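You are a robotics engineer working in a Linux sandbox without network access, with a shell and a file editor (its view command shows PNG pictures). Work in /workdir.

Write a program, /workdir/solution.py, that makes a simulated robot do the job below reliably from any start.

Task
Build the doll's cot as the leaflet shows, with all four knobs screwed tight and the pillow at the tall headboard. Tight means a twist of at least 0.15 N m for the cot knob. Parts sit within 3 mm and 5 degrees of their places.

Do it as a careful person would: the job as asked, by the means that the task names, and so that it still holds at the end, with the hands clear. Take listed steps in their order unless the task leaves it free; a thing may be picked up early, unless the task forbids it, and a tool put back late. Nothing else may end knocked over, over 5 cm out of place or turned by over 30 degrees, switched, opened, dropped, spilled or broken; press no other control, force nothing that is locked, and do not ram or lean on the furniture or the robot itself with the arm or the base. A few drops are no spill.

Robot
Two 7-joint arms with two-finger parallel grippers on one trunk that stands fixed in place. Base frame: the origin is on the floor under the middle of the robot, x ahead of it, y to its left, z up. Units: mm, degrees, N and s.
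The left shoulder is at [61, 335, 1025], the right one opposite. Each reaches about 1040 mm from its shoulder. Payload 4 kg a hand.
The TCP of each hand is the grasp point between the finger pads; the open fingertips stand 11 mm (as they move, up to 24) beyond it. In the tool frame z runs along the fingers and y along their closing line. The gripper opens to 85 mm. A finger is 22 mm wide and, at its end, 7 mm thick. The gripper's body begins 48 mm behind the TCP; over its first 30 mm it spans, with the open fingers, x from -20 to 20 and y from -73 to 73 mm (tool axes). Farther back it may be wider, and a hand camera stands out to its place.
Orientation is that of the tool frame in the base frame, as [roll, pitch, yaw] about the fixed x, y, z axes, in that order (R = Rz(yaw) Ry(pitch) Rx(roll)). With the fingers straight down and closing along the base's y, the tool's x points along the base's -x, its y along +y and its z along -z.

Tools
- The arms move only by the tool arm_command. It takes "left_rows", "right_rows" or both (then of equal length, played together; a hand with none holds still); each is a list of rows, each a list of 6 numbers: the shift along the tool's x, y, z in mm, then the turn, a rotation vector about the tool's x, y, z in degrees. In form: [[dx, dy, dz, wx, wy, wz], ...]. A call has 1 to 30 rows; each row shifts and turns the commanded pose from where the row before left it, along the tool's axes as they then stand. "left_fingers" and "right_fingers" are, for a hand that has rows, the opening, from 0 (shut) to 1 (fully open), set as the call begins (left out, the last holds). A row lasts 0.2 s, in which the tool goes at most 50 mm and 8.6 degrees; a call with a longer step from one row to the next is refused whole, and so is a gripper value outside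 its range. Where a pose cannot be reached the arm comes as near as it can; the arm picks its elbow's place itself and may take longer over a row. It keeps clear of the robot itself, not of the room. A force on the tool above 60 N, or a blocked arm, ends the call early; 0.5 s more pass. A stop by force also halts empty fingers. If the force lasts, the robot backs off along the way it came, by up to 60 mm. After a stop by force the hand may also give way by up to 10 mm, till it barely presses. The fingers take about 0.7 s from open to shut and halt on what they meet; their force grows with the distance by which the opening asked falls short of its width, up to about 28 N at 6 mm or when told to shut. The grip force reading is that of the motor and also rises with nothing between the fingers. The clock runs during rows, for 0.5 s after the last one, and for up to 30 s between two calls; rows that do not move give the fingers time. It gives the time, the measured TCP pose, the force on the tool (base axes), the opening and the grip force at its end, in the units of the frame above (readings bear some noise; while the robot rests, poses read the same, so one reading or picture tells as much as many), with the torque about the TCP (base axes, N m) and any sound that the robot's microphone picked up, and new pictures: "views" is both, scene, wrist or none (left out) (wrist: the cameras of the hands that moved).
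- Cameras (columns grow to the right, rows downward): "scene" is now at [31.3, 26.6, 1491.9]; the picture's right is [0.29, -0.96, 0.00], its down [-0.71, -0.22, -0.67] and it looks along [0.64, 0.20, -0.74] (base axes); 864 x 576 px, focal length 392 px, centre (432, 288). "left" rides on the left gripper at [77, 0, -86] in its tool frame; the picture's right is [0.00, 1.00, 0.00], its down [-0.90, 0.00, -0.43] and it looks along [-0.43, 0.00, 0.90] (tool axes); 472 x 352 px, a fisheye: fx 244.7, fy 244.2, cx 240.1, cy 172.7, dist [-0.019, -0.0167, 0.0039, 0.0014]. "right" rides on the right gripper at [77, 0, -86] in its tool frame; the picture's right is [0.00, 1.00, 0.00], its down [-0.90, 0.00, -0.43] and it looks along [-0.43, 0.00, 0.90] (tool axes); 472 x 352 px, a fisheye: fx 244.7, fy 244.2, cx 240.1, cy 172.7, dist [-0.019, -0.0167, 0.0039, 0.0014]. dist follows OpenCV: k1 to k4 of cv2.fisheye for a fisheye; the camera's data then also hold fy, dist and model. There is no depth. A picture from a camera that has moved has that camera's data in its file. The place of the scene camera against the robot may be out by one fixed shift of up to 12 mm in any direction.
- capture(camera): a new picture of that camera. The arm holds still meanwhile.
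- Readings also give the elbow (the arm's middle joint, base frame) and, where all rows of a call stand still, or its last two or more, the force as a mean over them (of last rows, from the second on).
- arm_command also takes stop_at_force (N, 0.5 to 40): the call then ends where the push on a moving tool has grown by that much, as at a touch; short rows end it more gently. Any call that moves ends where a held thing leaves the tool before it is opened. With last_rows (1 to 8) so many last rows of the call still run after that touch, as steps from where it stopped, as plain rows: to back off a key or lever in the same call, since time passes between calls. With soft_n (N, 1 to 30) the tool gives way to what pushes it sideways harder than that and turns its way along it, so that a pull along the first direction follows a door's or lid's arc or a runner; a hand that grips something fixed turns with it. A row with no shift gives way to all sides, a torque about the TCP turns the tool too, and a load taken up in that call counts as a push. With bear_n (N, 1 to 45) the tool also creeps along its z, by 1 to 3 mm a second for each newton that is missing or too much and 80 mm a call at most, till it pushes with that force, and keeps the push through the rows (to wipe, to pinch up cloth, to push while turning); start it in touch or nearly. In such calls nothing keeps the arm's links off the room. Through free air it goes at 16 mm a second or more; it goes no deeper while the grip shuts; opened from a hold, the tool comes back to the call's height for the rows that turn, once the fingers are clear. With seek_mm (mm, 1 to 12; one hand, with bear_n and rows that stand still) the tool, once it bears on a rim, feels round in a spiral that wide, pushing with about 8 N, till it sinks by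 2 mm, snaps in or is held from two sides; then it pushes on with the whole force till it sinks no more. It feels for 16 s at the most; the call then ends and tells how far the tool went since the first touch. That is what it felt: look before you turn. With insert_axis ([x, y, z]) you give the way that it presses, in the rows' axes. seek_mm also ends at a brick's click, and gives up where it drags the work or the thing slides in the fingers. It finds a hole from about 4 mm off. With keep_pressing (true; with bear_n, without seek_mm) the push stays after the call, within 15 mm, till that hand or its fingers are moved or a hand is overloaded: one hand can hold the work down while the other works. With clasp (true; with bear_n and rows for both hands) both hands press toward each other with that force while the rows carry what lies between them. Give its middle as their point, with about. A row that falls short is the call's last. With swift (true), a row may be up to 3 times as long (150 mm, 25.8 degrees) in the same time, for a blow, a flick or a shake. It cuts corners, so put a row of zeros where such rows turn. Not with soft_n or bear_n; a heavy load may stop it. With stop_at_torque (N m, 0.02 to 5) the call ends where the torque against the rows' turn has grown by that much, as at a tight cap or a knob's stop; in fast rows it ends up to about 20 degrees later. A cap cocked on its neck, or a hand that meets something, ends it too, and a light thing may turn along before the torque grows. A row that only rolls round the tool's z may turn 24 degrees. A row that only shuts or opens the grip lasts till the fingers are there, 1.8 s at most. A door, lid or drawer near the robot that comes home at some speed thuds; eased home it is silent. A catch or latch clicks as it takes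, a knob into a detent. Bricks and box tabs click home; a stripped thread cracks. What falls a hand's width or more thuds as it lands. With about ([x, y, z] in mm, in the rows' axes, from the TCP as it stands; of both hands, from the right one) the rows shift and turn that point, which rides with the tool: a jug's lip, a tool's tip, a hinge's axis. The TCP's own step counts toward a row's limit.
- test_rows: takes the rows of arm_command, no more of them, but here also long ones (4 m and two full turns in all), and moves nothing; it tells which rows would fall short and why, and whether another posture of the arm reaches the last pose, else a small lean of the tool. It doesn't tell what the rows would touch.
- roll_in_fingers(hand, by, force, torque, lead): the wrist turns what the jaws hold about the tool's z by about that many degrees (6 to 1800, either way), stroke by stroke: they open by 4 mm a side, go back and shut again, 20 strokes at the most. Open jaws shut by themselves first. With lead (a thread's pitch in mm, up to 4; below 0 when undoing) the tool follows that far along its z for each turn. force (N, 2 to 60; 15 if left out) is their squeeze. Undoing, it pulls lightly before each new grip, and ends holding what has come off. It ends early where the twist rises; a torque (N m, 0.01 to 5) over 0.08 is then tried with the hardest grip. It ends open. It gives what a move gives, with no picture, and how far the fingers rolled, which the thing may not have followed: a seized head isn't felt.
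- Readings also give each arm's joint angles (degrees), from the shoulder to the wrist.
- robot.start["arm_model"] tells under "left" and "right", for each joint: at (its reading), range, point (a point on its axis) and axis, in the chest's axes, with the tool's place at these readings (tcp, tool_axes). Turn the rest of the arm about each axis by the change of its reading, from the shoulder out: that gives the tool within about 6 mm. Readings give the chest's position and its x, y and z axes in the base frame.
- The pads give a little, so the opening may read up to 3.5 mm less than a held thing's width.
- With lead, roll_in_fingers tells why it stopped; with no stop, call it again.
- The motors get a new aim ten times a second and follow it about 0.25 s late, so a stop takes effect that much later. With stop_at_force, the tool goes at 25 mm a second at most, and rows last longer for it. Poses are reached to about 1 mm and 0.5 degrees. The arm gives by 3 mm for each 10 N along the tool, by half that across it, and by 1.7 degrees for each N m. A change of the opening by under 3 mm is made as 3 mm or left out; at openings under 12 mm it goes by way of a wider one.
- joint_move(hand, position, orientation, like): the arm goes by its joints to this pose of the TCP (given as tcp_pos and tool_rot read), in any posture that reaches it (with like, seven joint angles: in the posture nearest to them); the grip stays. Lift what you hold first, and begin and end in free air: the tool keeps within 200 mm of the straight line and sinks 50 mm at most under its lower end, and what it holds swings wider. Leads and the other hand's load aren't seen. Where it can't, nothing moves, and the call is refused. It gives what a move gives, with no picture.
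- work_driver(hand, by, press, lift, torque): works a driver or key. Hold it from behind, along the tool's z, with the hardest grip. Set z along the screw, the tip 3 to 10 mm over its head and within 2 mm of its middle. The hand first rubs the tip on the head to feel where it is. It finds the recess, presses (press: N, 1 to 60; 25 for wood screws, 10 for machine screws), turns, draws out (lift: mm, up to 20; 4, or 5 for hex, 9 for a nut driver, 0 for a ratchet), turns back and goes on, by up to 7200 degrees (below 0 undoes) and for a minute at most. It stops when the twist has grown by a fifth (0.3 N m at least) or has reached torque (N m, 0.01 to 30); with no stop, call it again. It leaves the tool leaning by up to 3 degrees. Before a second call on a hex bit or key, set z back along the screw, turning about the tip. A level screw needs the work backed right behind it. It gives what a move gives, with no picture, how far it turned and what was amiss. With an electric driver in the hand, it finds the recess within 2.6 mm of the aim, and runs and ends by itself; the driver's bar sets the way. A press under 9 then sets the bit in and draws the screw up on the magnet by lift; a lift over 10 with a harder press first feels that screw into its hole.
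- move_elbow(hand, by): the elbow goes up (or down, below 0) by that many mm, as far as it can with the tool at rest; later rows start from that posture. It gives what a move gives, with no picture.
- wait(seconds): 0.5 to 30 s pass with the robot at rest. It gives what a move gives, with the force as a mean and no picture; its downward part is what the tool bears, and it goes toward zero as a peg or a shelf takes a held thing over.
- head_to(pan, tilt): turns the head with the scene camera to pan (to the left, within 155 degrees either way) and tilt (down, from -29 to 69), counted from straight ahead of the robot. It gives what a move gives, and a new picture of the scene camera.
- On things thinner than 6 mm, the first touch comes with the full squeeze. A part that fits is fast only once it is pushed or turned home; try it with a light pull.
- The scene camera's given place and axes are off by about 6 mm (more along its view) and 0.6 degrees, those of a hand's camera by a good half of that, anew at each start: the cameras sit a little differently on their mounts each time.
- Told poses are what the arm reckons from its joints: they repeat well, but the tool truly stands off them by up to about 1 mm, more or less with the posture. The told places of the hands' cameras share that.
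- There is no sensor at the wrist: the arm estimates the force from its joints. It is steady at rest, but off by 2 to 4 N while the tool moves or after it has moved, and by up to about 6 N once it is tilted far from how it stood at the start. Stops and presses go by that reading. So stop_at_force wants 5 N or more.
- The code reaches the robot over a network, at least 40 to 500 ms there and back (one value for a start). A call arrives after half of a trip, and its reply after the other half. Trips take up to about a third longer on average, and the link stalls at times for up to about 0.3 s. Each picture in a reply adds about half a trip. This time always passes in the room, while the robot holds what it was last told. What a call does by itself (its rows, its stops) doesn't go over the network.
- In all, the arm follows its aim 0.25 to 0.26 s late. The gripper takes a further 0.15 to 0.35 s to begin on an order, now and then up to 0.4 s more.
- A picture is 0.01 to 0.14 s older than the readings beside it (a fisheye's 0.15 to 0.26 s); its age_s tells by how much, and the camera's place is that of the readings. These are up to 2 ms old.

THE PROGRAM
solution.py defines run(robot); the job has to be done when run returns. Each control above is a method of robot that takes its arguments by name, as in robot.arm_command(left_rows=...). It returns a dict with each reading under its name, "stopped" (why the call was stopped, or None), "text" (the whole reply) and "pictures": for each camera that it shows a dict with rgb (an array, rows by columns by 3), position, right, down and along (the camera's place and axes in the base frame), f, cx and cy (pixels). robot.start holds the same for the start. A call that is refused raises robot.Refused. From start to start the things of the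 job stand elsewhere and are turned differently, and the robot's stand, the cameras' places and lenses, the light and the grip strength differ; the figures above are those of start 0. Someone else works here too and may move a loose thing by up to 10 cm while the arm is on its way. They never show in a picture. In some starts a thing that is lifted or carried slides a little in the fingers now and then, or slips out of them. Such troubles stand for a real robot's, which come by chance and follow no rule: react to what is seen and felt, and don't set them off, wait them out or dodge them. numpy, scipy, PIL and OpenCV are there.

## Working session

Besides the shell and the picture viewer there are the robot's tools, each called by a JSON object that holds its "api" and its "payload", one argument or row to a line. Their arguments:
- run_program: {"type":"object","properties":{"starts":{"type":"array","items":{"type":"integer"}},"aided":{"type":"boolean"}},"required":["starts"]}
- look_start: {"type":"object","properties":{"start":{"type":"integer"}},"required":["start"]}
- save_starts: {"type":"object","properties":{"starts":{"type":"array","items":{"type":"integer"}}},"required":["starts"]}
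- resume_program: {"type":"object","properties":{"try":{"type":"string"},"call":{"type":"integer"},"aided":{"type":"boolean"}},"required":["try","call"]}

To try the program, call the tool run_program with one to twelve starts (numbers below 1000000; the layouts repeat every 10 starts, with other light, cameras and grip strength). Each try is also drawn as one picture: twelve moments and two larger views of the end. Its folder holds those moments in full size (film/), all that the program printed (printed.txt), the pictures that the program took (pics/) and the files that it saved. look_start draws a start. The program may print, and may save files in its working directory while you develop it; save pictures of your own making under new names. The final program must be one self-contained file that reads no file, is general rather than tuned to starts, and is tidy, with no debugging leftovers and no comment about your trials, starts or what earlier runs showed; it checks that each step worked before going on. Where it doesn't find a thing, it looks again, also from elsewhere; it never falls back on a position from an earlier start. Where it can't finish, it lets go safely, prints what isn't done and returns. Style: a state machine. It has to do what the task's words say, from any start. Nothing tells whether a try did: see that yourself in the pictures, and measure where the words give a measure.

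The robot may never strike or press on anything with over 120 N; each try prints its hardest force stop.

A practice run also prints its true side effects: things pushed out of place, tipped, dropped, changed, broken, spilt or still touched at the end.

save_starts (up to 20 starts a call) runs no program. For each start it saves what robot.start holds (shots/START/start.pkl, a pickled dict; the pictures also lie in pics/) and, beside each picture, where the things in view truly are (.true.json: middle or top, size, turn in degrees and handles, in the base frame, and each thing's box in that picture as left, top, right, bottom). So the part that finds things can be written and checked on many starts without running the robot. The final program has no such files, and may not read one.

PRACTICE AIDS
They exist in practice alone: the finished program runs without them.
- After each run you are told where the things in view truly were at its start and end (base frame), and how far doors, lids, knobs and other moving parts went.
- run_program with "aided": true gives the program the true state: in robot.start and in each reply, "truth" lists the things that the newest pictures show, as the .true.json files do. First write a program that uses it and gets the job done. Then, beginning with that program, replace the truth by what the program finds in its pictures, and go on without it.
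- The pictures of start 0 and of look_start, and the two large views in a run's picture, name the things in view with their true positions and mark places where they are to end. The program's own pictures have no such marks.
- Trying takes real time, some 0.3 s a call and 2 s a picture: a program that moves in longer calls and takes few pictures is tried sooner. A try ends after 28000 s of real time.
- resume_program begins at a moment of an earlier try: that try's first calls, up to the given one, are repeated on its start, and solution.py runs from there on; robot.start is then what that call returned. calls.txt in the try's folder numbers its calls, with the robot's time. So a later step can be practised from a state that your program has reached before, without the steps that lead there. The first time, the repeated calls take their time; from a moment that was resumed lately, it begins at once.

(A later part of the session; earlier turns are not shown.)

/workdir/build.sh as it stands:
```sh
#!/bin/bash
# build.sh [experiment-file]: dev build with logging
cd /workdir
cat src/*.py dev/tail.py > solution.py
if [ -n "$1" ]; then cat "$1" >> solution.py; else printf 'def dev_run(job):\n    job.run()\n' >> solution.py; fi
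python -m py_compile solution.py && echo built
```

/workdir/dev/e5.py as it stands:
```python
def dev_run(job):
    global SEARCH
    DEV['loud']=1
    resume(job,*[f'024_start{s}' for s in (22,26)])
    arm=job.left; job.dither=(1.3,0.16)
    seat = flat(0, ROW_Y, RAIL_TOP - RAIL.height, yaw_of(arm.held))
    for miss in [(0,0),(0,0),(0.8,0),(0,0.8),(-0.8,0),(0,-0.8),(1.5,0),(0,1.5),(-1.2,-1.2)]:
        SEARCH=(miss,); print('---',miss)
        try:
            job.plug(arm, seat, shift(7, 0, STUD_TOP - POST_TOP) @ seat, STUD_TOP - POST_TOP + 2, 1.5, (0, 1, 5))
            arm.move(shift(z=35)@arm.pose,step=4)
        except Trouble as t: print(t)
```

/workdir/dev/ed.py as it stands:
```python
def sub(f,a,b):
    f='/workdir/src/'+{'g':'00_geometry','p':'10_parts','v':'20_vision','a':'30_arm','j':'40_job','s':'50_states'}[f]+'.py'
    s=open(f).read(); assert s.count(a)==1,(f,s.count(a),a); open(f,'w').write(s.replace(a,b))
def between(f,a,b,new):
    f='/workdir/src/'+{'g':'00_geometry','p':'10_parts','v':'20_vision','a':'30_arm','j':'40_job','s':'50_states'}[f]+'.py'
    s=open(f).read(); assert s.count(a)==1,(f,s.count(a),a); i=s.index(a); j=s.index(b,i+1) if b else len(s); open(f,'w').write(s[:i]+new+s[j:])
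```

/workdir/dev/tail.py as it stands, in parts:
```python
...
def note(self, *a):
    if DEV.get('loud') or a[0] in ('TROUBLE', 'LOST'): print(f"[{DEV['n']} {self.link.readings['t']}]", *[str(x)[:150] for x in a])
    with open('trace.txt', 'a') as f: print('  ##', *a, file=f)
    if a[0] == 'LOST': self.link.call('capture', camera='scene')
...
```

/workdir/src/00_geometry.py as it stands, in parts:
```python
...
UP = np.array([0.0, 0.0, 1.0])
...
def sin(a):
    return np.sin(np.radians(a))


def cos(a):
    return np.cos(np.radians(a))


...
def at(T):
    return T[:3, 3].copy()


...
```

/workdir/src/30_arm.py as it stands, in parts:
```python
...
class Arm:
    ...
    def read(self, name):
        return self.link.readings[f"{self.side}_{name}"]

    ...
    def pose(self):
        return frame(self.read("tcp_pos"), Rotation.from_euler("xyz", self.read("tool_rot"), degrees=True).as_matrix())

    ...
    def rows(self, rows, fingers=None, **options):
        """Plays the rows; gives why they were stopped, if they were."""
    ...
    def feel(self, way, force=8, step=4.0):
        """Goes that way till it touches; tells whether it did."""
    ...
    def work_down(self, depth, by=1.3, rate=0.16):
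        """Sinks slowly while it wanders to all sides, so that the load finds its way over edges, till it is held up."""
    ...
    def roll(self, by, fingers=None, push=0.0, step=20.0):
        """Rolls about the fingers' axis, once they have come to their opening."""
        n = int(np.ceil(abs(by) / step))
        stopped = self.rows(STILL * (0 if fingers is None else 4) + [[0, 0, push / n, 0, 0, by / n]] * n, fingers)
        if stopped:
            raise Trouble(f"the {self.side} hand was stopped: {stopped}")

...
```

View /workdir/pics/m.png

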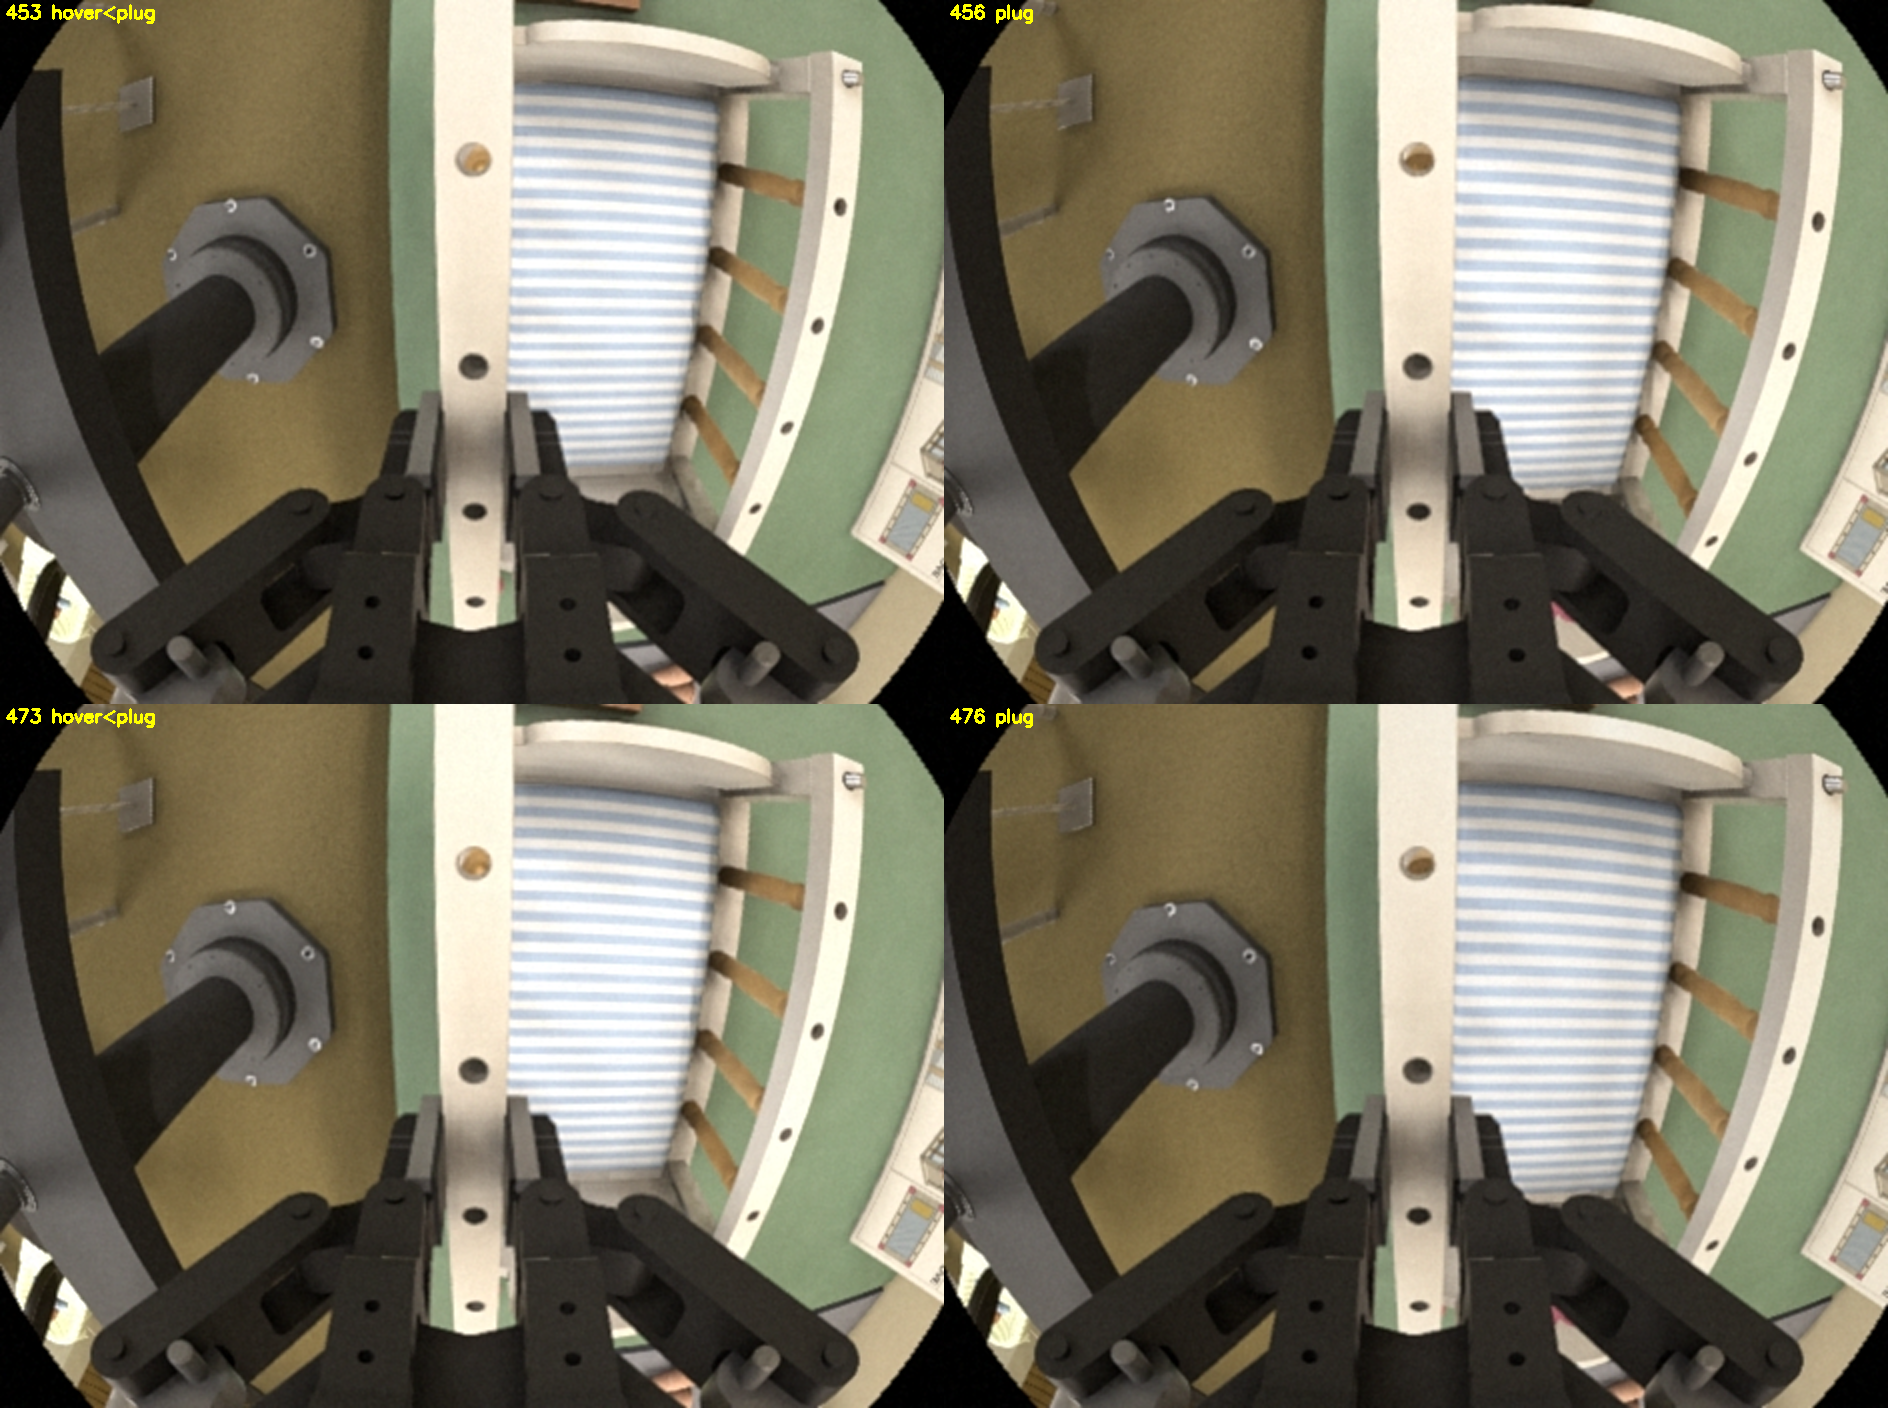

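```bash
cd /workdir/dev && python - <<'E'
from ed import *
between('a','    def work_down(self','    def roll(self','''    def circle_down(self, depth, radius=2.2):
        """Sinks in small circles, which lead the load onto its pegs; as they shrink, the pegs come into the middle."""
        k = np.linspace(0, 1, 73)
        r = radius * np.interp(k, (0, 0.04, 0.45, 0.97, 1), (0, 1, 1, 0.25, 0))
        sunk = depth * np.interp(k, (0, 0.5, 1), (0, 0.75, 1))
        ways = np.diff(np.c_[r * cos(3240 * k), r * sin(3240 * k), -sunk], axis=0) @ self.pose[:3, :3]
        self.rows(np.c_[ways, 0 * ways])

''')
between('s','            arm.work_down(','            if arm.pose[2, 3] - goal[2, 3] < slack','''            arm.circle_down(*self.dither)
            self.note('circled', (at(arm.pose) - at(goal)).round(1), arm.read('force'))
            arm.feel((goal[2, 3] - 8 - arm.pose[2, 3]) * UP, 8, 1.5)
            self.note('high', (at(arm.pose) - at(goal)).round(1), arm.read('force'))
''')
E
cd ..; sed -i 's/job.dither=(1.3,0.16)/job.dither=(7.5,2.2)/' dev/e5.py; ./build.sh dev/e5.py
```

```text
built
```

{"api": "resume_program", "payload": {
  "try": "024_start26",
  "call": 451,
  "aided": true
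}}

```text
start 26: the program ran to its end; ended at 1172 s after 135 calls; force stops 0; side effects: cot rail is still touched; picture: runs/032_start26/film.png
truly, at the start (base frame, mm): cot base middle [779.0, 288.0, 764.0], turned 2.0 degrees; cot headboard middle [736.0, 548.0, 748.0], turned 168.0 degrees; cot footboard middle [809.0, -13.0, 748.0], turned -162.0 degrees; cot spindle middle [580.0, 565.0, 798.0], turned -90.0 degrees; cot spindle middle [580.0, 525.0, 798.0], turned -90.0 degrees; cot spindle middle [580.0, 485.0, 798.0], turned -90.0 degrees; cot spindle middle [580.0, 445.0, 798.0], turned -90.0 degrees; cot spindle middle [620.0, 565.0, 798.0], turned -90.0 degrees; cot spindle middle [620.0, 525.0, 798.0], turned -90.0 degrees; cot spindle middle [620.0, 485.0, 798.0], turned -90.0 degrees; cot spindle middle [620.0, 445.0, 798.0], turned -90.0 degrees; cot rail middle [533.0, 266.0, 747.0], turned -91.0 degrees; cot rail middle [599.0, 286.0, 747.0], turned -82.0 degrees; cot pillow middle [644.0, -87.0, 751.0], turned -179.0 degrees; cot knob middle [616.0, 0.0, 754.0], turned -24.0 degrees; cot knob middle [542.0, 33.0, 754.0], turned -62.0 degrees
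truly, at the end (base frame, mm): cot base middle [620.0, 266.0, 764.0], turned -89.0 degrees; cot headboard middle [623.0, 144.0, 828.0], turned -88.0 degrees; cot footboard middle [617.0, 388.0, 820.0], turned 92.0 degrees; cot spindle middle [552.0, 336.0, 814.0], turned -75.0 degrees; cot spindle middle [554.0, 240.0, 814.0], turned -89.0 degrees; cot spindle middle [684.0, 339.0, 814.0], turned -88.0 degrees; cot spindle middle [687.0, 244.0, 814.0], turned -89.0 degrees; cot spindle middle [554.0, 288.0, 814.0], turned -88.0 degrees; cot spindle middle [556.0, 192.0, 814.0], turned -88.0 degrees; cot spindle middle [685.0, 291.0, 814.0], turned -89.0 degrees; cot spindle middle [688.0, 196.0, 814.0], turned -56.0 degrees; cot rail middle [554.0, 261.0, 898.0], turned 91.0 degrees; cot rail middle [686.0, 268.0, 864.0], turned 91.0 degrees; cot pillow middle [644.0, -87.0, 751.0], turned -179.0 degrees; cot knob middle [616.0, 0.0, 754.0], turned -24.0 degrees; cot knob middle [613.0, 87.0, 754.0], turned -71.0 degrees
restored state of call 451
024_start26 451 set_rail 0.36
--- (0, 0)
[455 861.1] rail slid -0.8
[456 862.1] rail in hand [-0.12  0.05  0.   -0.   -0.    0.07] 0.79
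[465 886.7] circled [-0.1 -0.4 15.7] [0.6, 1.2, -0.4]
[466 888.5] high [-0.3 -0.  15.6] [0.3, 1.3, 0.2]
the rail does not go into its place
--- (0, 0)
[472 898.1] rail slid 0.2
[473 899.2] rail in hand [ 0.08 -0.04  0.    0.    0.   -0.01] 0.77
[482 923.9] circled [-0.3  0.4 14.8] [0.6, -1.2, -0.9]
[483 927.6] high [0.1 0.4 0.3] [0.9, 0.1, 0.3]
--- (0.8, 0)
[488 937.1] rail slid -0.2
[489 938.4] rail in hand [-0.07  0.04  0.   -0.    0.   -0.05] 0.81
[496 960.8] circled [-0.2  0.3 15.3] [3.1, -0.7, 1.2]
[497 962.5] high [ 0.   0.3 15.3] [2.1, -0.8, 0.0]
the rail does not go into its place
--- (0, 0.8)
[502 970.9] rail slid 0.1
[503 971.9] rail in hand [ 0.03 -0.04  0.   -0.    0.    0.03] 0.79
[509 992.9] circled [ 1.5 -0.3 22.7] [-1.1, -1.0, 11.6]
[510 994.6] high [ 1.3 -0.1 22.7] [0.8, -0.8, 0.5]
the rail does not go into its place
--- (-0.8, 0)
[515 1003.0] rail slid 0.0
[516 1004.1] rail in hand [ 0.09  0.    0.   -0.    0.    0.05] 0.79
[523 1026.4] circled [-0.   0.2 15.5] [2.7, 0.2, 2.2]
[524 1028.1] high [-0.1  0.1 15.6] [2.0, -0.1, 0.2]
the rail does not go into its place
--- (0, -0.8)
[530 1037.7] rail slid 0.0
[531 1038.8] rail in hand [-0.01  0.04 -0.    0.   -0.   -0.04] 0.79
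[540 1063.5] circled [ 0.1 -0.  15.5] [1.5, 1.0, 1.7]
[541 1065.2] high [ 0.   0.3 15.4] [0.7, 0.8, 1.2]
the rail does not go into its place
--- (1.5, 0)
[546 1073.8] rail slid -0.2
[547 1074.8] rail in hand [-0.04 -0.01 -0.    0.    0.   -0.01] 0.79
[552 1094.5] circled [ 0.1  0.3 15.1] [1.7, -0.8, 0.3]
[553 1097.2] high [0.4 0.1 8.2] [0.2, -0.9, -0.2]
the rail does not go into its place
--- (0, 1.5)
[558 1105.8] rail slid -0.0
[559 1106.9] rail in hand [ 0.53 -0.01  0.    0.    0.    0.01] 0.79
[568 1131.6] circled [ 0.6 -0.8 16.7] [3.0, -1.6, 4.2]
[569 1134.0] high [ 0.7 -1.1 11.3] [1.8, -1.0, 2.7]
the rail does not go into its place
--- (-1.2, -1.2)
[574 1142.6] rail slid -0.9
[575 1143.7] rail in hand [-0.2   0.06  0.    0.    0.    0.11] 0.8
[584 1168.3] circled [-0.2 -0.7 14.4] [1.0, 0.7, -0.3]
[585 1170.7] high [ 0.5 -0.6  9.4] [0.4, 0.3, 1.2]
the rail does not go into its place
END ['rails (1)', 'knobs (4)', 'pillow (1)']
```

```bash
cd /workdir; wc -l src/*.py; cat src/00_geometry.py src/10_parts.py
```

```text
  113 src/00_geometry.py
  164 src/10_parts.py
  202 src/20_vision.py
  190 src/30_arm.py
  220 src/40_job.py
  507 src/50_states.py
 1396 total
"""Builds the doll's spindle cot: boards, spindles, rails, knobs and pillow, in the leaflet's order.

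Units are mm, degrees, N and N m. Poses are 4 x 4 matrices in the robot's base frame.
"""
from collections import Counter
from copy import copy
from functools import cached_property

import cv2
import numpy as np
from scipy.spatial.transform import Rotation


class Trouble(Exception):
    """A step has not worked; the state machine lets go, looks again and repeats it."""


# ---------------------------------------------------------------- poses

UP = np.array([0.0, 0.0, 1.0])


def norm(v):
    return np.linalg.norm(v, axis=-1)


def unit(v):
    v = np.asarray(v, float)
    return v / (norm(v)[..., None] + 1e-12)


def sin(a):
    return np.sin(np.radians(a))


def cos(a):
    return np.cos(np.radians(a))


def wrap(a, period=360.0):
    return (a + period / 2) % period - period / 2


def heading(v):
    return np.degrees(np.arctan2(v[1], v[0]))


def angle(a, b):
    return np.degrees(np.arctan2(norm(np.cross(a, b)), np.dot(a, b)))


def frame(p=(0, 0, 0), R=np.eye(3)):
    T = np.eye(4)
    T[:3, :3], T[:3, 3] = R, p
    return T


def shift(x=0.0, y=0.0, z=0.0):
    return frame((x, y, z))


def turn(x=0.0, y=0.0, z=0.0):
    return frame(R=Rotation.from_rotvec([x, y, z], degrees=True).as_matrix())


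def twist(v):
    return shift(*v[:3]) @ turn(*v[3:])


def untwist(T):
    return np.r_[T[:3, 3], Rotation.from_matrix(T[:3, :3]).as_rotvec(degrees=True)]


def inv(T):
    return frame(-T[:3, :3].T @ T[:3, 3], T[:3, :3].T)


def at(T):
    return T[:3, 3].copy()


def yaw_of(T):
    return heading(T[:3, 0])


def place(T, points):
    return np.asarray(points, float) @ T[:3, :3].T + T[:3, 3]


def flat(x, y, z, yaw=0.0):
    return shift(x, y, z) @ turn(z=yaw)


def down(p, yaw=0.0):
    """The tool upright at p, with its camera's side toward yaw."""
    return flat(*p, yaw) @ turn(x=180)


def aimed(p, z, x):
    z = unit(z)
    y = unit(np.cross(z, x))
    return frame(p, np.c_[np.cross(y, z), y, z])


def apart(A, B):
    """How far two poses or points lie apart, seen from above."""
    a, b = (at(T) if np.ndim(T) == 2 else np.asarray(T) for T in (A, B))
    return norm(a[:2] - b[:2])


def like(T, other, period):
    """Of the poses that a symmetric part has at T, the one turned most like the other pose."""
    return T @ turn(z=period * round((yaw_of(other) - yaw_of(T)) / period))


# ---------------------------------------------------------------- the kit's parts

POST_X, ROW_Y = 122.0, 66.0            # the base's corner holes, from its middle
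SPINDLE_X = (-72.0, -24.0, 24.0, 72.0)
ALONG_ROW = (-POST_X,) + SPINDLE_X + (POST_X,)
PLATE_TOP = 32.0                       # over the table
MATTRESS_TOP = 16.0                    # this and the next three: over the plate
POST_TOP = 85.0
STUD_TOP = 108.0
RAIL_TOP = 100.0
DOWEL, PIN = 12.0, 9.0                 # the pegs of a board and of a spindle
BALL, BALL_UP = 12.0, 16.0             # a knob's radius, and its middle over its foot
THREAD, PITCH = 5.7, 1.0               # how far a knob screws down, in all and with each turn
PILLOW_X = -82.0


def along(a, b, pitch):
    a, b = np.asarray(a, float), np.asarray(b, float)
    n = max(1, round(norm(b - a) / pitch))
    return a + (np.arange(n)[:, None] + 0.5) / n * (b - a)


def edge(a, b, face, other, pitch):
    """Rows of a point on the edge, its direction and the normals of the two faces that meet there."""
    return [[*p, *unit(np.subtract(b, a)), *face, *other] for p in along(a, b, pitch)]


def oblong(x, y, cx=0.0, cy=0.0):
    return np.array([[-x, -y], [x, -y], [x, y], [-x, y]]) + [cx, cy]


def circle(radius, corners=8):
    a = np.arange(corners) * 360 / corners
    return radius * np.c_[cos(a), sin(a)]


class Solid:
    """A convex prism over a polygon that runs anticlockwise."""

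    def __init__(self, colour, polygon, low, high, pitch=6.0):
        self.colour, self.polygon = colour, polygon
        ends = np.roll(polygon, -1, 0)
        outs = unit(np.cross(np.c_[ends - polygon, np.zeros(len(ends))], UP))
        self.normals = np.r_[outs, [UP, -UP]]
        self.limits = np.r_[(outs[:, :2] * polygon).sum(1), high, -low]
        rows = []
        for a, b, out, before in zip(polygon, ends, outs, np.roll(outs, 1, 0)):
            rows += edge([*a, low], [*b, low], out, -UP, pitch) + edge([*a, high], [*b, high], out, UP, pitch)
            rows += edge([*a, low], [*a, high], out, before, pitch)
        self.edges = np.reshape(rows, (-1, 4, 3))

    def moved(self, T):
        other = copy(self)
        other.normals, other.edges = self.normals @ T[:3, :3].T, self.edges @ T[:3, :3].T
        other.limits = self.limits + other.normals @ at(T)
        other.edges[:, 0] += at(T)
        return other


def first_hit(solids, eye, points):
    """Where the ray from eye through each point first meets a solid: 1 is at the point, inf is nowhere."""
    first = np.full(len(points), np.inf)
    for solid in solids:
        slope = (points - eye) @ solid.normals.T + 1e-9
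        t = (solid.limits - solid.normals @ eye) / slope
        enter, leave = np.where(slope < 0, t, -np.inf).max(1), np.where(slope > 0, t, np.inf).min(1)
        first = np.where((enter < leave) & (enter > 0), np.minimum(first, enter), first)
    return first


class Part:
    """A kind of part: its colour, solids and holes, and how high its frame lies when it lies on the table."""

    def __init__(self, name, colour, solids, height, holes=(), period=180):
        self.name, self.colour, self.solids, self.height, self.period = name, colour, solids, height, period
        self.holes = np.array(holes, float).reshape(-1, 3)
        self.plan = [solid.polygon for solid in solids if solid.colour == colour]

    def placed(self, T):
        return [solid.moved(T) for solid in self.solids]

    def outline(self, eye):
        """Points of the outline as seen from eye, with its direction and its outward normal there."""
        p, way, face, other = np.vstack([s.edges for s in self.solids if s.colour == self.colour]).swapaxes(0, 1)
        sight = unit(eye - p)
        out = unit(np.cross(way, sight))
        out *= np.sign((out * (face + other)).sum(1))[:, None]
        rim = ((face * sight).sum(1) > 0) != ((other * sight).sum(1) > 0)
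        p, way, out = p[rim], way[rim], out[rim]
        free = np.isinf(first_hit(self.solids, eye, p + 0.7 * out)) & np.isinf(first_hit(self.solids, eye, p + 3 * out))
        free &= first_hit([s for s in self.solids if s.colour != self.colour], eye, p - 2 * out) > 1
        return p[free], way[free], out[free]


class Ball(Part):
    def outline(self, eye):
        """All of the ball's rim but its lowest quarter, where the collar shows."""
        F = aimed((0, 0, 0), eye, UP + [1e-3, 0, 0])
        out = place(F, np.c_[circle(1, 48), np.zeros(48)][np.abs(np.arange(48) - 24) > 6])
        return out * BALL / np.sqrt(1 - (BALL / norm(eye)) ** 2), np.cross(F[:3, 2], out) / 2, out


class Cushion(Part):
    def outline(self, eye):
        p, way, out = super().outline(eye)
        straight = (np.abs(p[:, 0]) < 33) | (np.abs(p[:, 1]) < 12)
        return p[straight], way[straight], out[straight]


class Board(Part):
    """Its frame: x across, y up the posts from their feet, z out of the face that is to look inward."""

    def __init__(self, name, end, shoulder, spring, top):
        a = np.arange(0, 181, 12.0)
        crown = np.r_[[[50, shoulder - 1]], np.c_[50 * cos(a), spring + (top - spring) * sin(a)], [[-50, shoulder - 1]]]
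        solids = [Solid("white", crown, -4, 4), Solid("white", oblong(58, shoulder / 2 - 6, 0, shoulder / 2 + 6), -4, 4)]
        for x in (-ROW_Y, ROW_Y):
            solids += [Solid("white", oblong(8, POST_TOP / 2, x, POST_TOP / 2), -8, 8, 4.0),
                       Solid("wood", oblong(4, DOWEL / 2, x, -DOWEL / 2), -4, 4),
                       Solid("steel", oblong(2.5, 12, x, STUD_TOP - 12), -2.5, 2.5)]
        super().__init__(name, "white", solids, 8.0, period=360)
        self.end, self.top = end, top
        self.seat = aimed((end * POST_X, 0, 0), (-end, 0, 0), (0, -end, 0))


class Spindle(Part):
    """Its frame lies in the under side of the lower collar, whose near rim is what is seen of it in the hand."""

    def outline(self, eye):
        a = heading(eye) + np.arange(-75, 76, 12.5)
        radial, way = np.c_[cos(a), sin(a), 0 * a], np.c_[-sin(a), cos(a), 0 * a]
        p = 5.8 * radial + 0.3 * UP
        out = unit(np.cross(way, eye - p))
        return p, way / 4, out * np.sign((out * radial).sum(1))[:, None]


class Pads(Part):
    """The two edges of each wide open pad that stand out darkest, in the tool's frame."""

    def outline(self, eye):
        rows = []
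        for y in (-42.55, 42.55):
            rows += edge([-10.6, y, -14], [-10.6, y, 8], [-1, 0, 0], [0, 0, 0], 2.0)
            rows += edge([-8, y, 10.6], [7, y, 10.6], [0, 0, 1], [0, 0, 0], 2.0)
        p, way, face, _ = np.split(np.array(rows), 4, axis=1)
        out = unit(np.cross(way, eye - p))
        return p, way / 2, out * np.sign((out * face).sum(1))[:, None]


# The base's frame lies on its plate, with x toward the footboard.
BASE = Part("base", "white", [Solid("white", oblong(134, 78), -14, 0), Solid("blue", oblong(107, 53), 0, MATTRESS_TOP - 1)],
            PLATE_TOP, [(x, y, 0) for y in (-ROW_Y, ROW_Y) for x in ALONG_ROW])
MATTRESS = Part("mattress", "blue", BASE.solids[1:], PLATE_TOP + MATTRESS_TOP)
RAIL = Part("rail", "white", [Solid("white", oblong(131, 8), -7.5, 7.5)], 7.5, [(x, 0, 7.5) for x in ALONG_ROW])
FOOTBOARD = Board("footboard", 1, 63.0, 63.0, 85.0)
HEADBOARD = Board("headboard", -1, 80.0, 103.0, 125.0)
SPINDLE = Spindle("spindle", "wood", [Solid("wood", circle(6.2), 0, POST_TOP, 12.0), Solid("wood", circle(3, 4), -PIN, POST_TOP + PIN, 12.0)], 6.0)
RACK = Part("rack", "brown", [Solid("brown", oblong(78, 36), -16, 0)], 16.0)
RACK_HOLES = [(x, y, 0) for x in (-60, -20, 20, 60) for y in (-20, 20)]
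PILLOW = Cushion("pillow", "yellow", [Solid("yellow", oblong(42, 21), -6, 6, 4.0)], 11.0)
KNOB = Ball("knob", "pink", [Solid("pink", circle(BALL, 12), -BALL, BALL)], BALL_UP, period=1)
PADS = Pads("pads", "dark", [], 0.0)
```

```bash
cd /workdir; cat src/30_arm.py
```

```text
# ---------------------------------------------------------------- moving

STILL = [[0.0] * 6]
MOUNT = aimed((77, 0, -86), (-0.43, 0, 0.9028), (0, 1, 0))   # the hand's camera, in the tool's frame
SIGHT = np.array([-sin(10), 0.0, cos(10)])   # the middle of what the fingers leave free of its picture
TIP = 23.5                              # shut fingertips, beyond the TCP
UPPER_ARM, FOREARM, HAND = 420.8, 314.4, 309.3
MIRROR = np.diag([1.0, -1.0, 1.0, 1.0])


class Link:
    """The robot, with its newest readings."""

    def __init__(self, robot):
        self.robot, self.readings = robot, robot.start

    def call(self, name, **arguments):
        try:
            reply = getattr(self.robot, name)(**arguments)
        except self.robot.Refused as why:
            raise Trouble(f"{name} was refused: {why}")
        if "t" in reply:
            self.readings = reply
        return reply


class Arm:
    def __init__(self, link, side):
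        self.link, self.side = link, side
        self.sign = 1 if side == "left" else -1
        self.shoulder = np.array([60.0, 330.0 * self.sign, 1025.0])
        self.mount = MOUNT
        self.load = self.held = None   # the part in the fingers, and its pose in the tool's frame
        self.width = 0.0               # the opening that it was gripped with

    def read(self, name):
        return self.link.readings[f"{self.side}_{name}"]

    @property
    def pose(self):
        return frame(self.read("tcp_pos"), Rotation.from_euler("xyz", self.read("tool_rot"), degrees=True).as_matrix())

    @property
    def opening(self):
        return self.read("opening")

    def stretch(self, T):
        return norm(place(T, [0, 0, -HAND]) - self.shoulder)

    def joints(self, T):
        """The joint angles for this pose with the elbow up."""
        wrist = place(T, [0, 0, -HAND]) - self.shoulder
        if self.sign < 0:
            T, wrist = MIRROR @ T @ MIRROR, wrist * [1, -1, 1]
        way, span = unit(wrist), np.clip(norm(wrist), 240, 734)
        near = (UPPER_ARM ** 2 - FOREARM ** 2 + span ** 2) / (2 * span)
        upper = way * near + unit(UP - way * way[2]) * np.sqrt(UPPER_ARM ** 2 - near ** 2)
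        fore = unit(way * span - upper)
        hinge, bend = unit(np.cross(UP, way)), np.cross(fore, T[:3, 2])
        return [-heading(way), angle(UP, upper), 0.0, angle(upper, fore),
                heading([bend @ hinge, bend @ np.cross(fore, hinge)]), angle(fore, T[:3, 2]),
                heading([-bend @ T[:3, 1], -bend @ T[:3, 0]])]

    def reaches(self, T, span=695):
        joints = self.joints(T)
        return self.stretch(T) < span and 12 < joints[5] < 108 and abs(joints[6]) < 165

    def rows(self, rows, fingers=None, **options):
        """Plays the rows; gives why they were stopped, if they were."""
        if fingers is not None:
            options[f"{self.side}_fingers"] = float(np.clip(fingers / 85, 0, 1))
        for i in range(0, len(rows), 30):
            options[f"{self.side}_rows"] = np.array(rows[i:i + 30], float).tolist()
            stopped = self.link.call("arm_command", **options)["stopped"]
            if stopped:
                return stopped

    def path(self, A, B, step=48.0):
        """Rows along the straight line from A to B; the hand rolls the way that its last joint allows."""
        swing = unit(np.cross(A[:3, 2], B[:3, 2])) * angle(A[:3, 2], B[:3, 2])
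        roll = untwist(inv(turn(*swing) @ A) @ B)[5]

        def poses(n):
            return [frame(at(A) + k * (at(B) - at(A)), (turn(*swing * k) @ A @ turn(z=roll * k))[:3, :3])
                    for k in np.linspace(0, 1, n + 1)]

        if abs(roll) > 30:
            last = np.unwrap([self.read("joint angles")[6]] + [self.joints(T)[6] for T in poses(12)], period=360)[-1]
            if abs(last) > 185:
                roll -= 360 * np.sign(last) * self.sign
        line = poses(int(max(norm(at(B) - at(A)) / step, np.hypot(norm(swing), roll) / 8.4)) + 1)
        return [untwist(inv(a) @ b) for a, b in zip(line, line[1:])]

    def move(self, *poses, fingers=None, step=48.0, rest=0):
        """Through free air, by way of these poses."""
        rows, last = [], self.pose
        for T in poses:
            rows += self.path(last, T, step) + STILL
            last = T
        stopped = self.rows(rows[:-1] + STILL * rest, fingers)
        if stopped:
            raise Trouble(f"the {self.side} hand was stopped: {stopped}")
        if norm(at(self.pose) - at(last)) > 20:
            raise Trouble(f"the {self.side} hand did not get there")

    def settle(self, T, within=0.4):
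        """Comes to T as exactly as the joints' friction lets it."""
        for _ in range(5):
            miss = untwist(inv(self.pose) @ T)
            if norm(miss[:3]) < within and norm(miss[3:]) < 0.7 * within:
                break
            self.move(T if norm(miss[:3]) > 2 else self.pose @ twist(0.65 * miss), rest=1)

    def slide(self, way, step=48.0, **options):
        """Shifts the commanded pose by way, given in the base frame."""
        n = int(norm(np.asarray(way, float)) / step) + 1
        return self.rows([np.r_[np.asarray(way) @ self.pose[:3, :3] / n, 0, 0, 0]] * n, **options)

    def feel(self, way, force=8, step=4.0):
        """Goes that way till it touches; tells whether it did."""
        goal = at(self.pose) + way
        if self.slide(way, step, stop_at_force=force):
            return True
        short = (goal - at(self.pose)) @ unit(way)
        if short > 2.5:
            self.slide(-short * unit(way))
        return short > 2.5

    def circle_down(self, depth, radius=2.2):
        """Sinks in small circles, which lead the load onto its pegs; as they shrink, the pegs come into the middle."""
        k = np.linspace(0, 1, 73)
        r = radius * np.interp(k, (0, 0.04, 0.45, 0.97, 1), (0, 1, 1, 0.25, 0))
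        sunk = depth * np.interp(k, (0, 0.5, 1), (0, 0.75, 1))
        ways = np.diff(np.c_[r * cos(3240 * k), r * sin(3240 * k), -sunk], axis=0) @ self.pose[:3, :3]
        self.rows(np.c_[ways, 0 * ways])

    def roll(self, by, fingers=None, push=0.0, step=20.0):
        """Rolls about the fingers' axis, once they have come to their opening."""
        n = int(np.ceil(abs(by) / step))
        stopped = self.rows(STILL * (0 if fingers is None else 4) + [[0, 0, push / n, 0, 0, by / n]] * n, fingers)
        if stopped:
            raise Trouble(f"the {self.side} hand was stopped: {stopped}")

    def grip(self, width):
        self.rows(STILL, width)

    def hold(self, part, held):
        self.load, self.held, self.width = part, held, self.opening

    def let_go(self, width):
        self.load = self.held = None
        self.grip(width)

    def carried(self, T):
        return self.load.placed(T @ self.held) if self.load else []

    def holds(self, width, slack=2.5):
        return abs(self.opening - width) < slack and self.read("grasp_force") > 10

    def swing(self, T):
        """By the joints to T, with the elbow up again."""
        self.link.call("joint_move", hand=self.side, position=at(T).tolist(), like=[float(j) for j in self.joints(T)],
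                       orientation=Rotation.from_matrix(T[:3, :3]).as_euler("xyz", degrees=True).tolist())

    def viewpoint(self, target, distance, yaw=0.0, least=0):
        """The most upright pose in reach from which the camera sees the target from that distance."""
        out = unit((np.asarray(target, float) - self.shoulder) * [1, 1, 0])
        for lean in range(least, 65, 5):
            T = aimed((0, 0, 0), out * sin(lean) - UP * cos(lean), (cos(yaw), sin(yaw), 0))
            T[:3, 3] = target - place(T, at(MOUNT) + distance * SIGHT)
            if self.stretch(T) < 680:
                break
        return T

    def view(self):
        reply = self.link.call("arm_command", views="wrist", **{f"{self.side}_rows": STILL})
        return View(reply["pictures"][self.side], self.pose @ self.mount)


def room(T, opening, points):
    """How far the hand at T stays from these points."""
    tip = TIP - 13 * (opening / 85) ** 2.5
    boxes = np.array([[-11, 11, opening / 2 + 11, tip - 38, tip], [-20, 20, opening / 2 + 30, tip - 55, tip - 30],
                      [-20, 20, 73, -90, tip - 55], [-45, 45, 45, -300, -78], [0, 110, 50, -140, -65]])
    x, y, z = place(inv(T), points).T[:, :, None]
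    outside = [np.maximum(boxes[:, 0] - x, x - boxes[:, 1]), np.abs(y) - boxes[:, 2],
               np.maximum(boxes[:, 3] - z, z - boxes[:, 4])]
    return norm(np.maximum(np.stack(outside, -1), 0)).min(initial=99.0)
```

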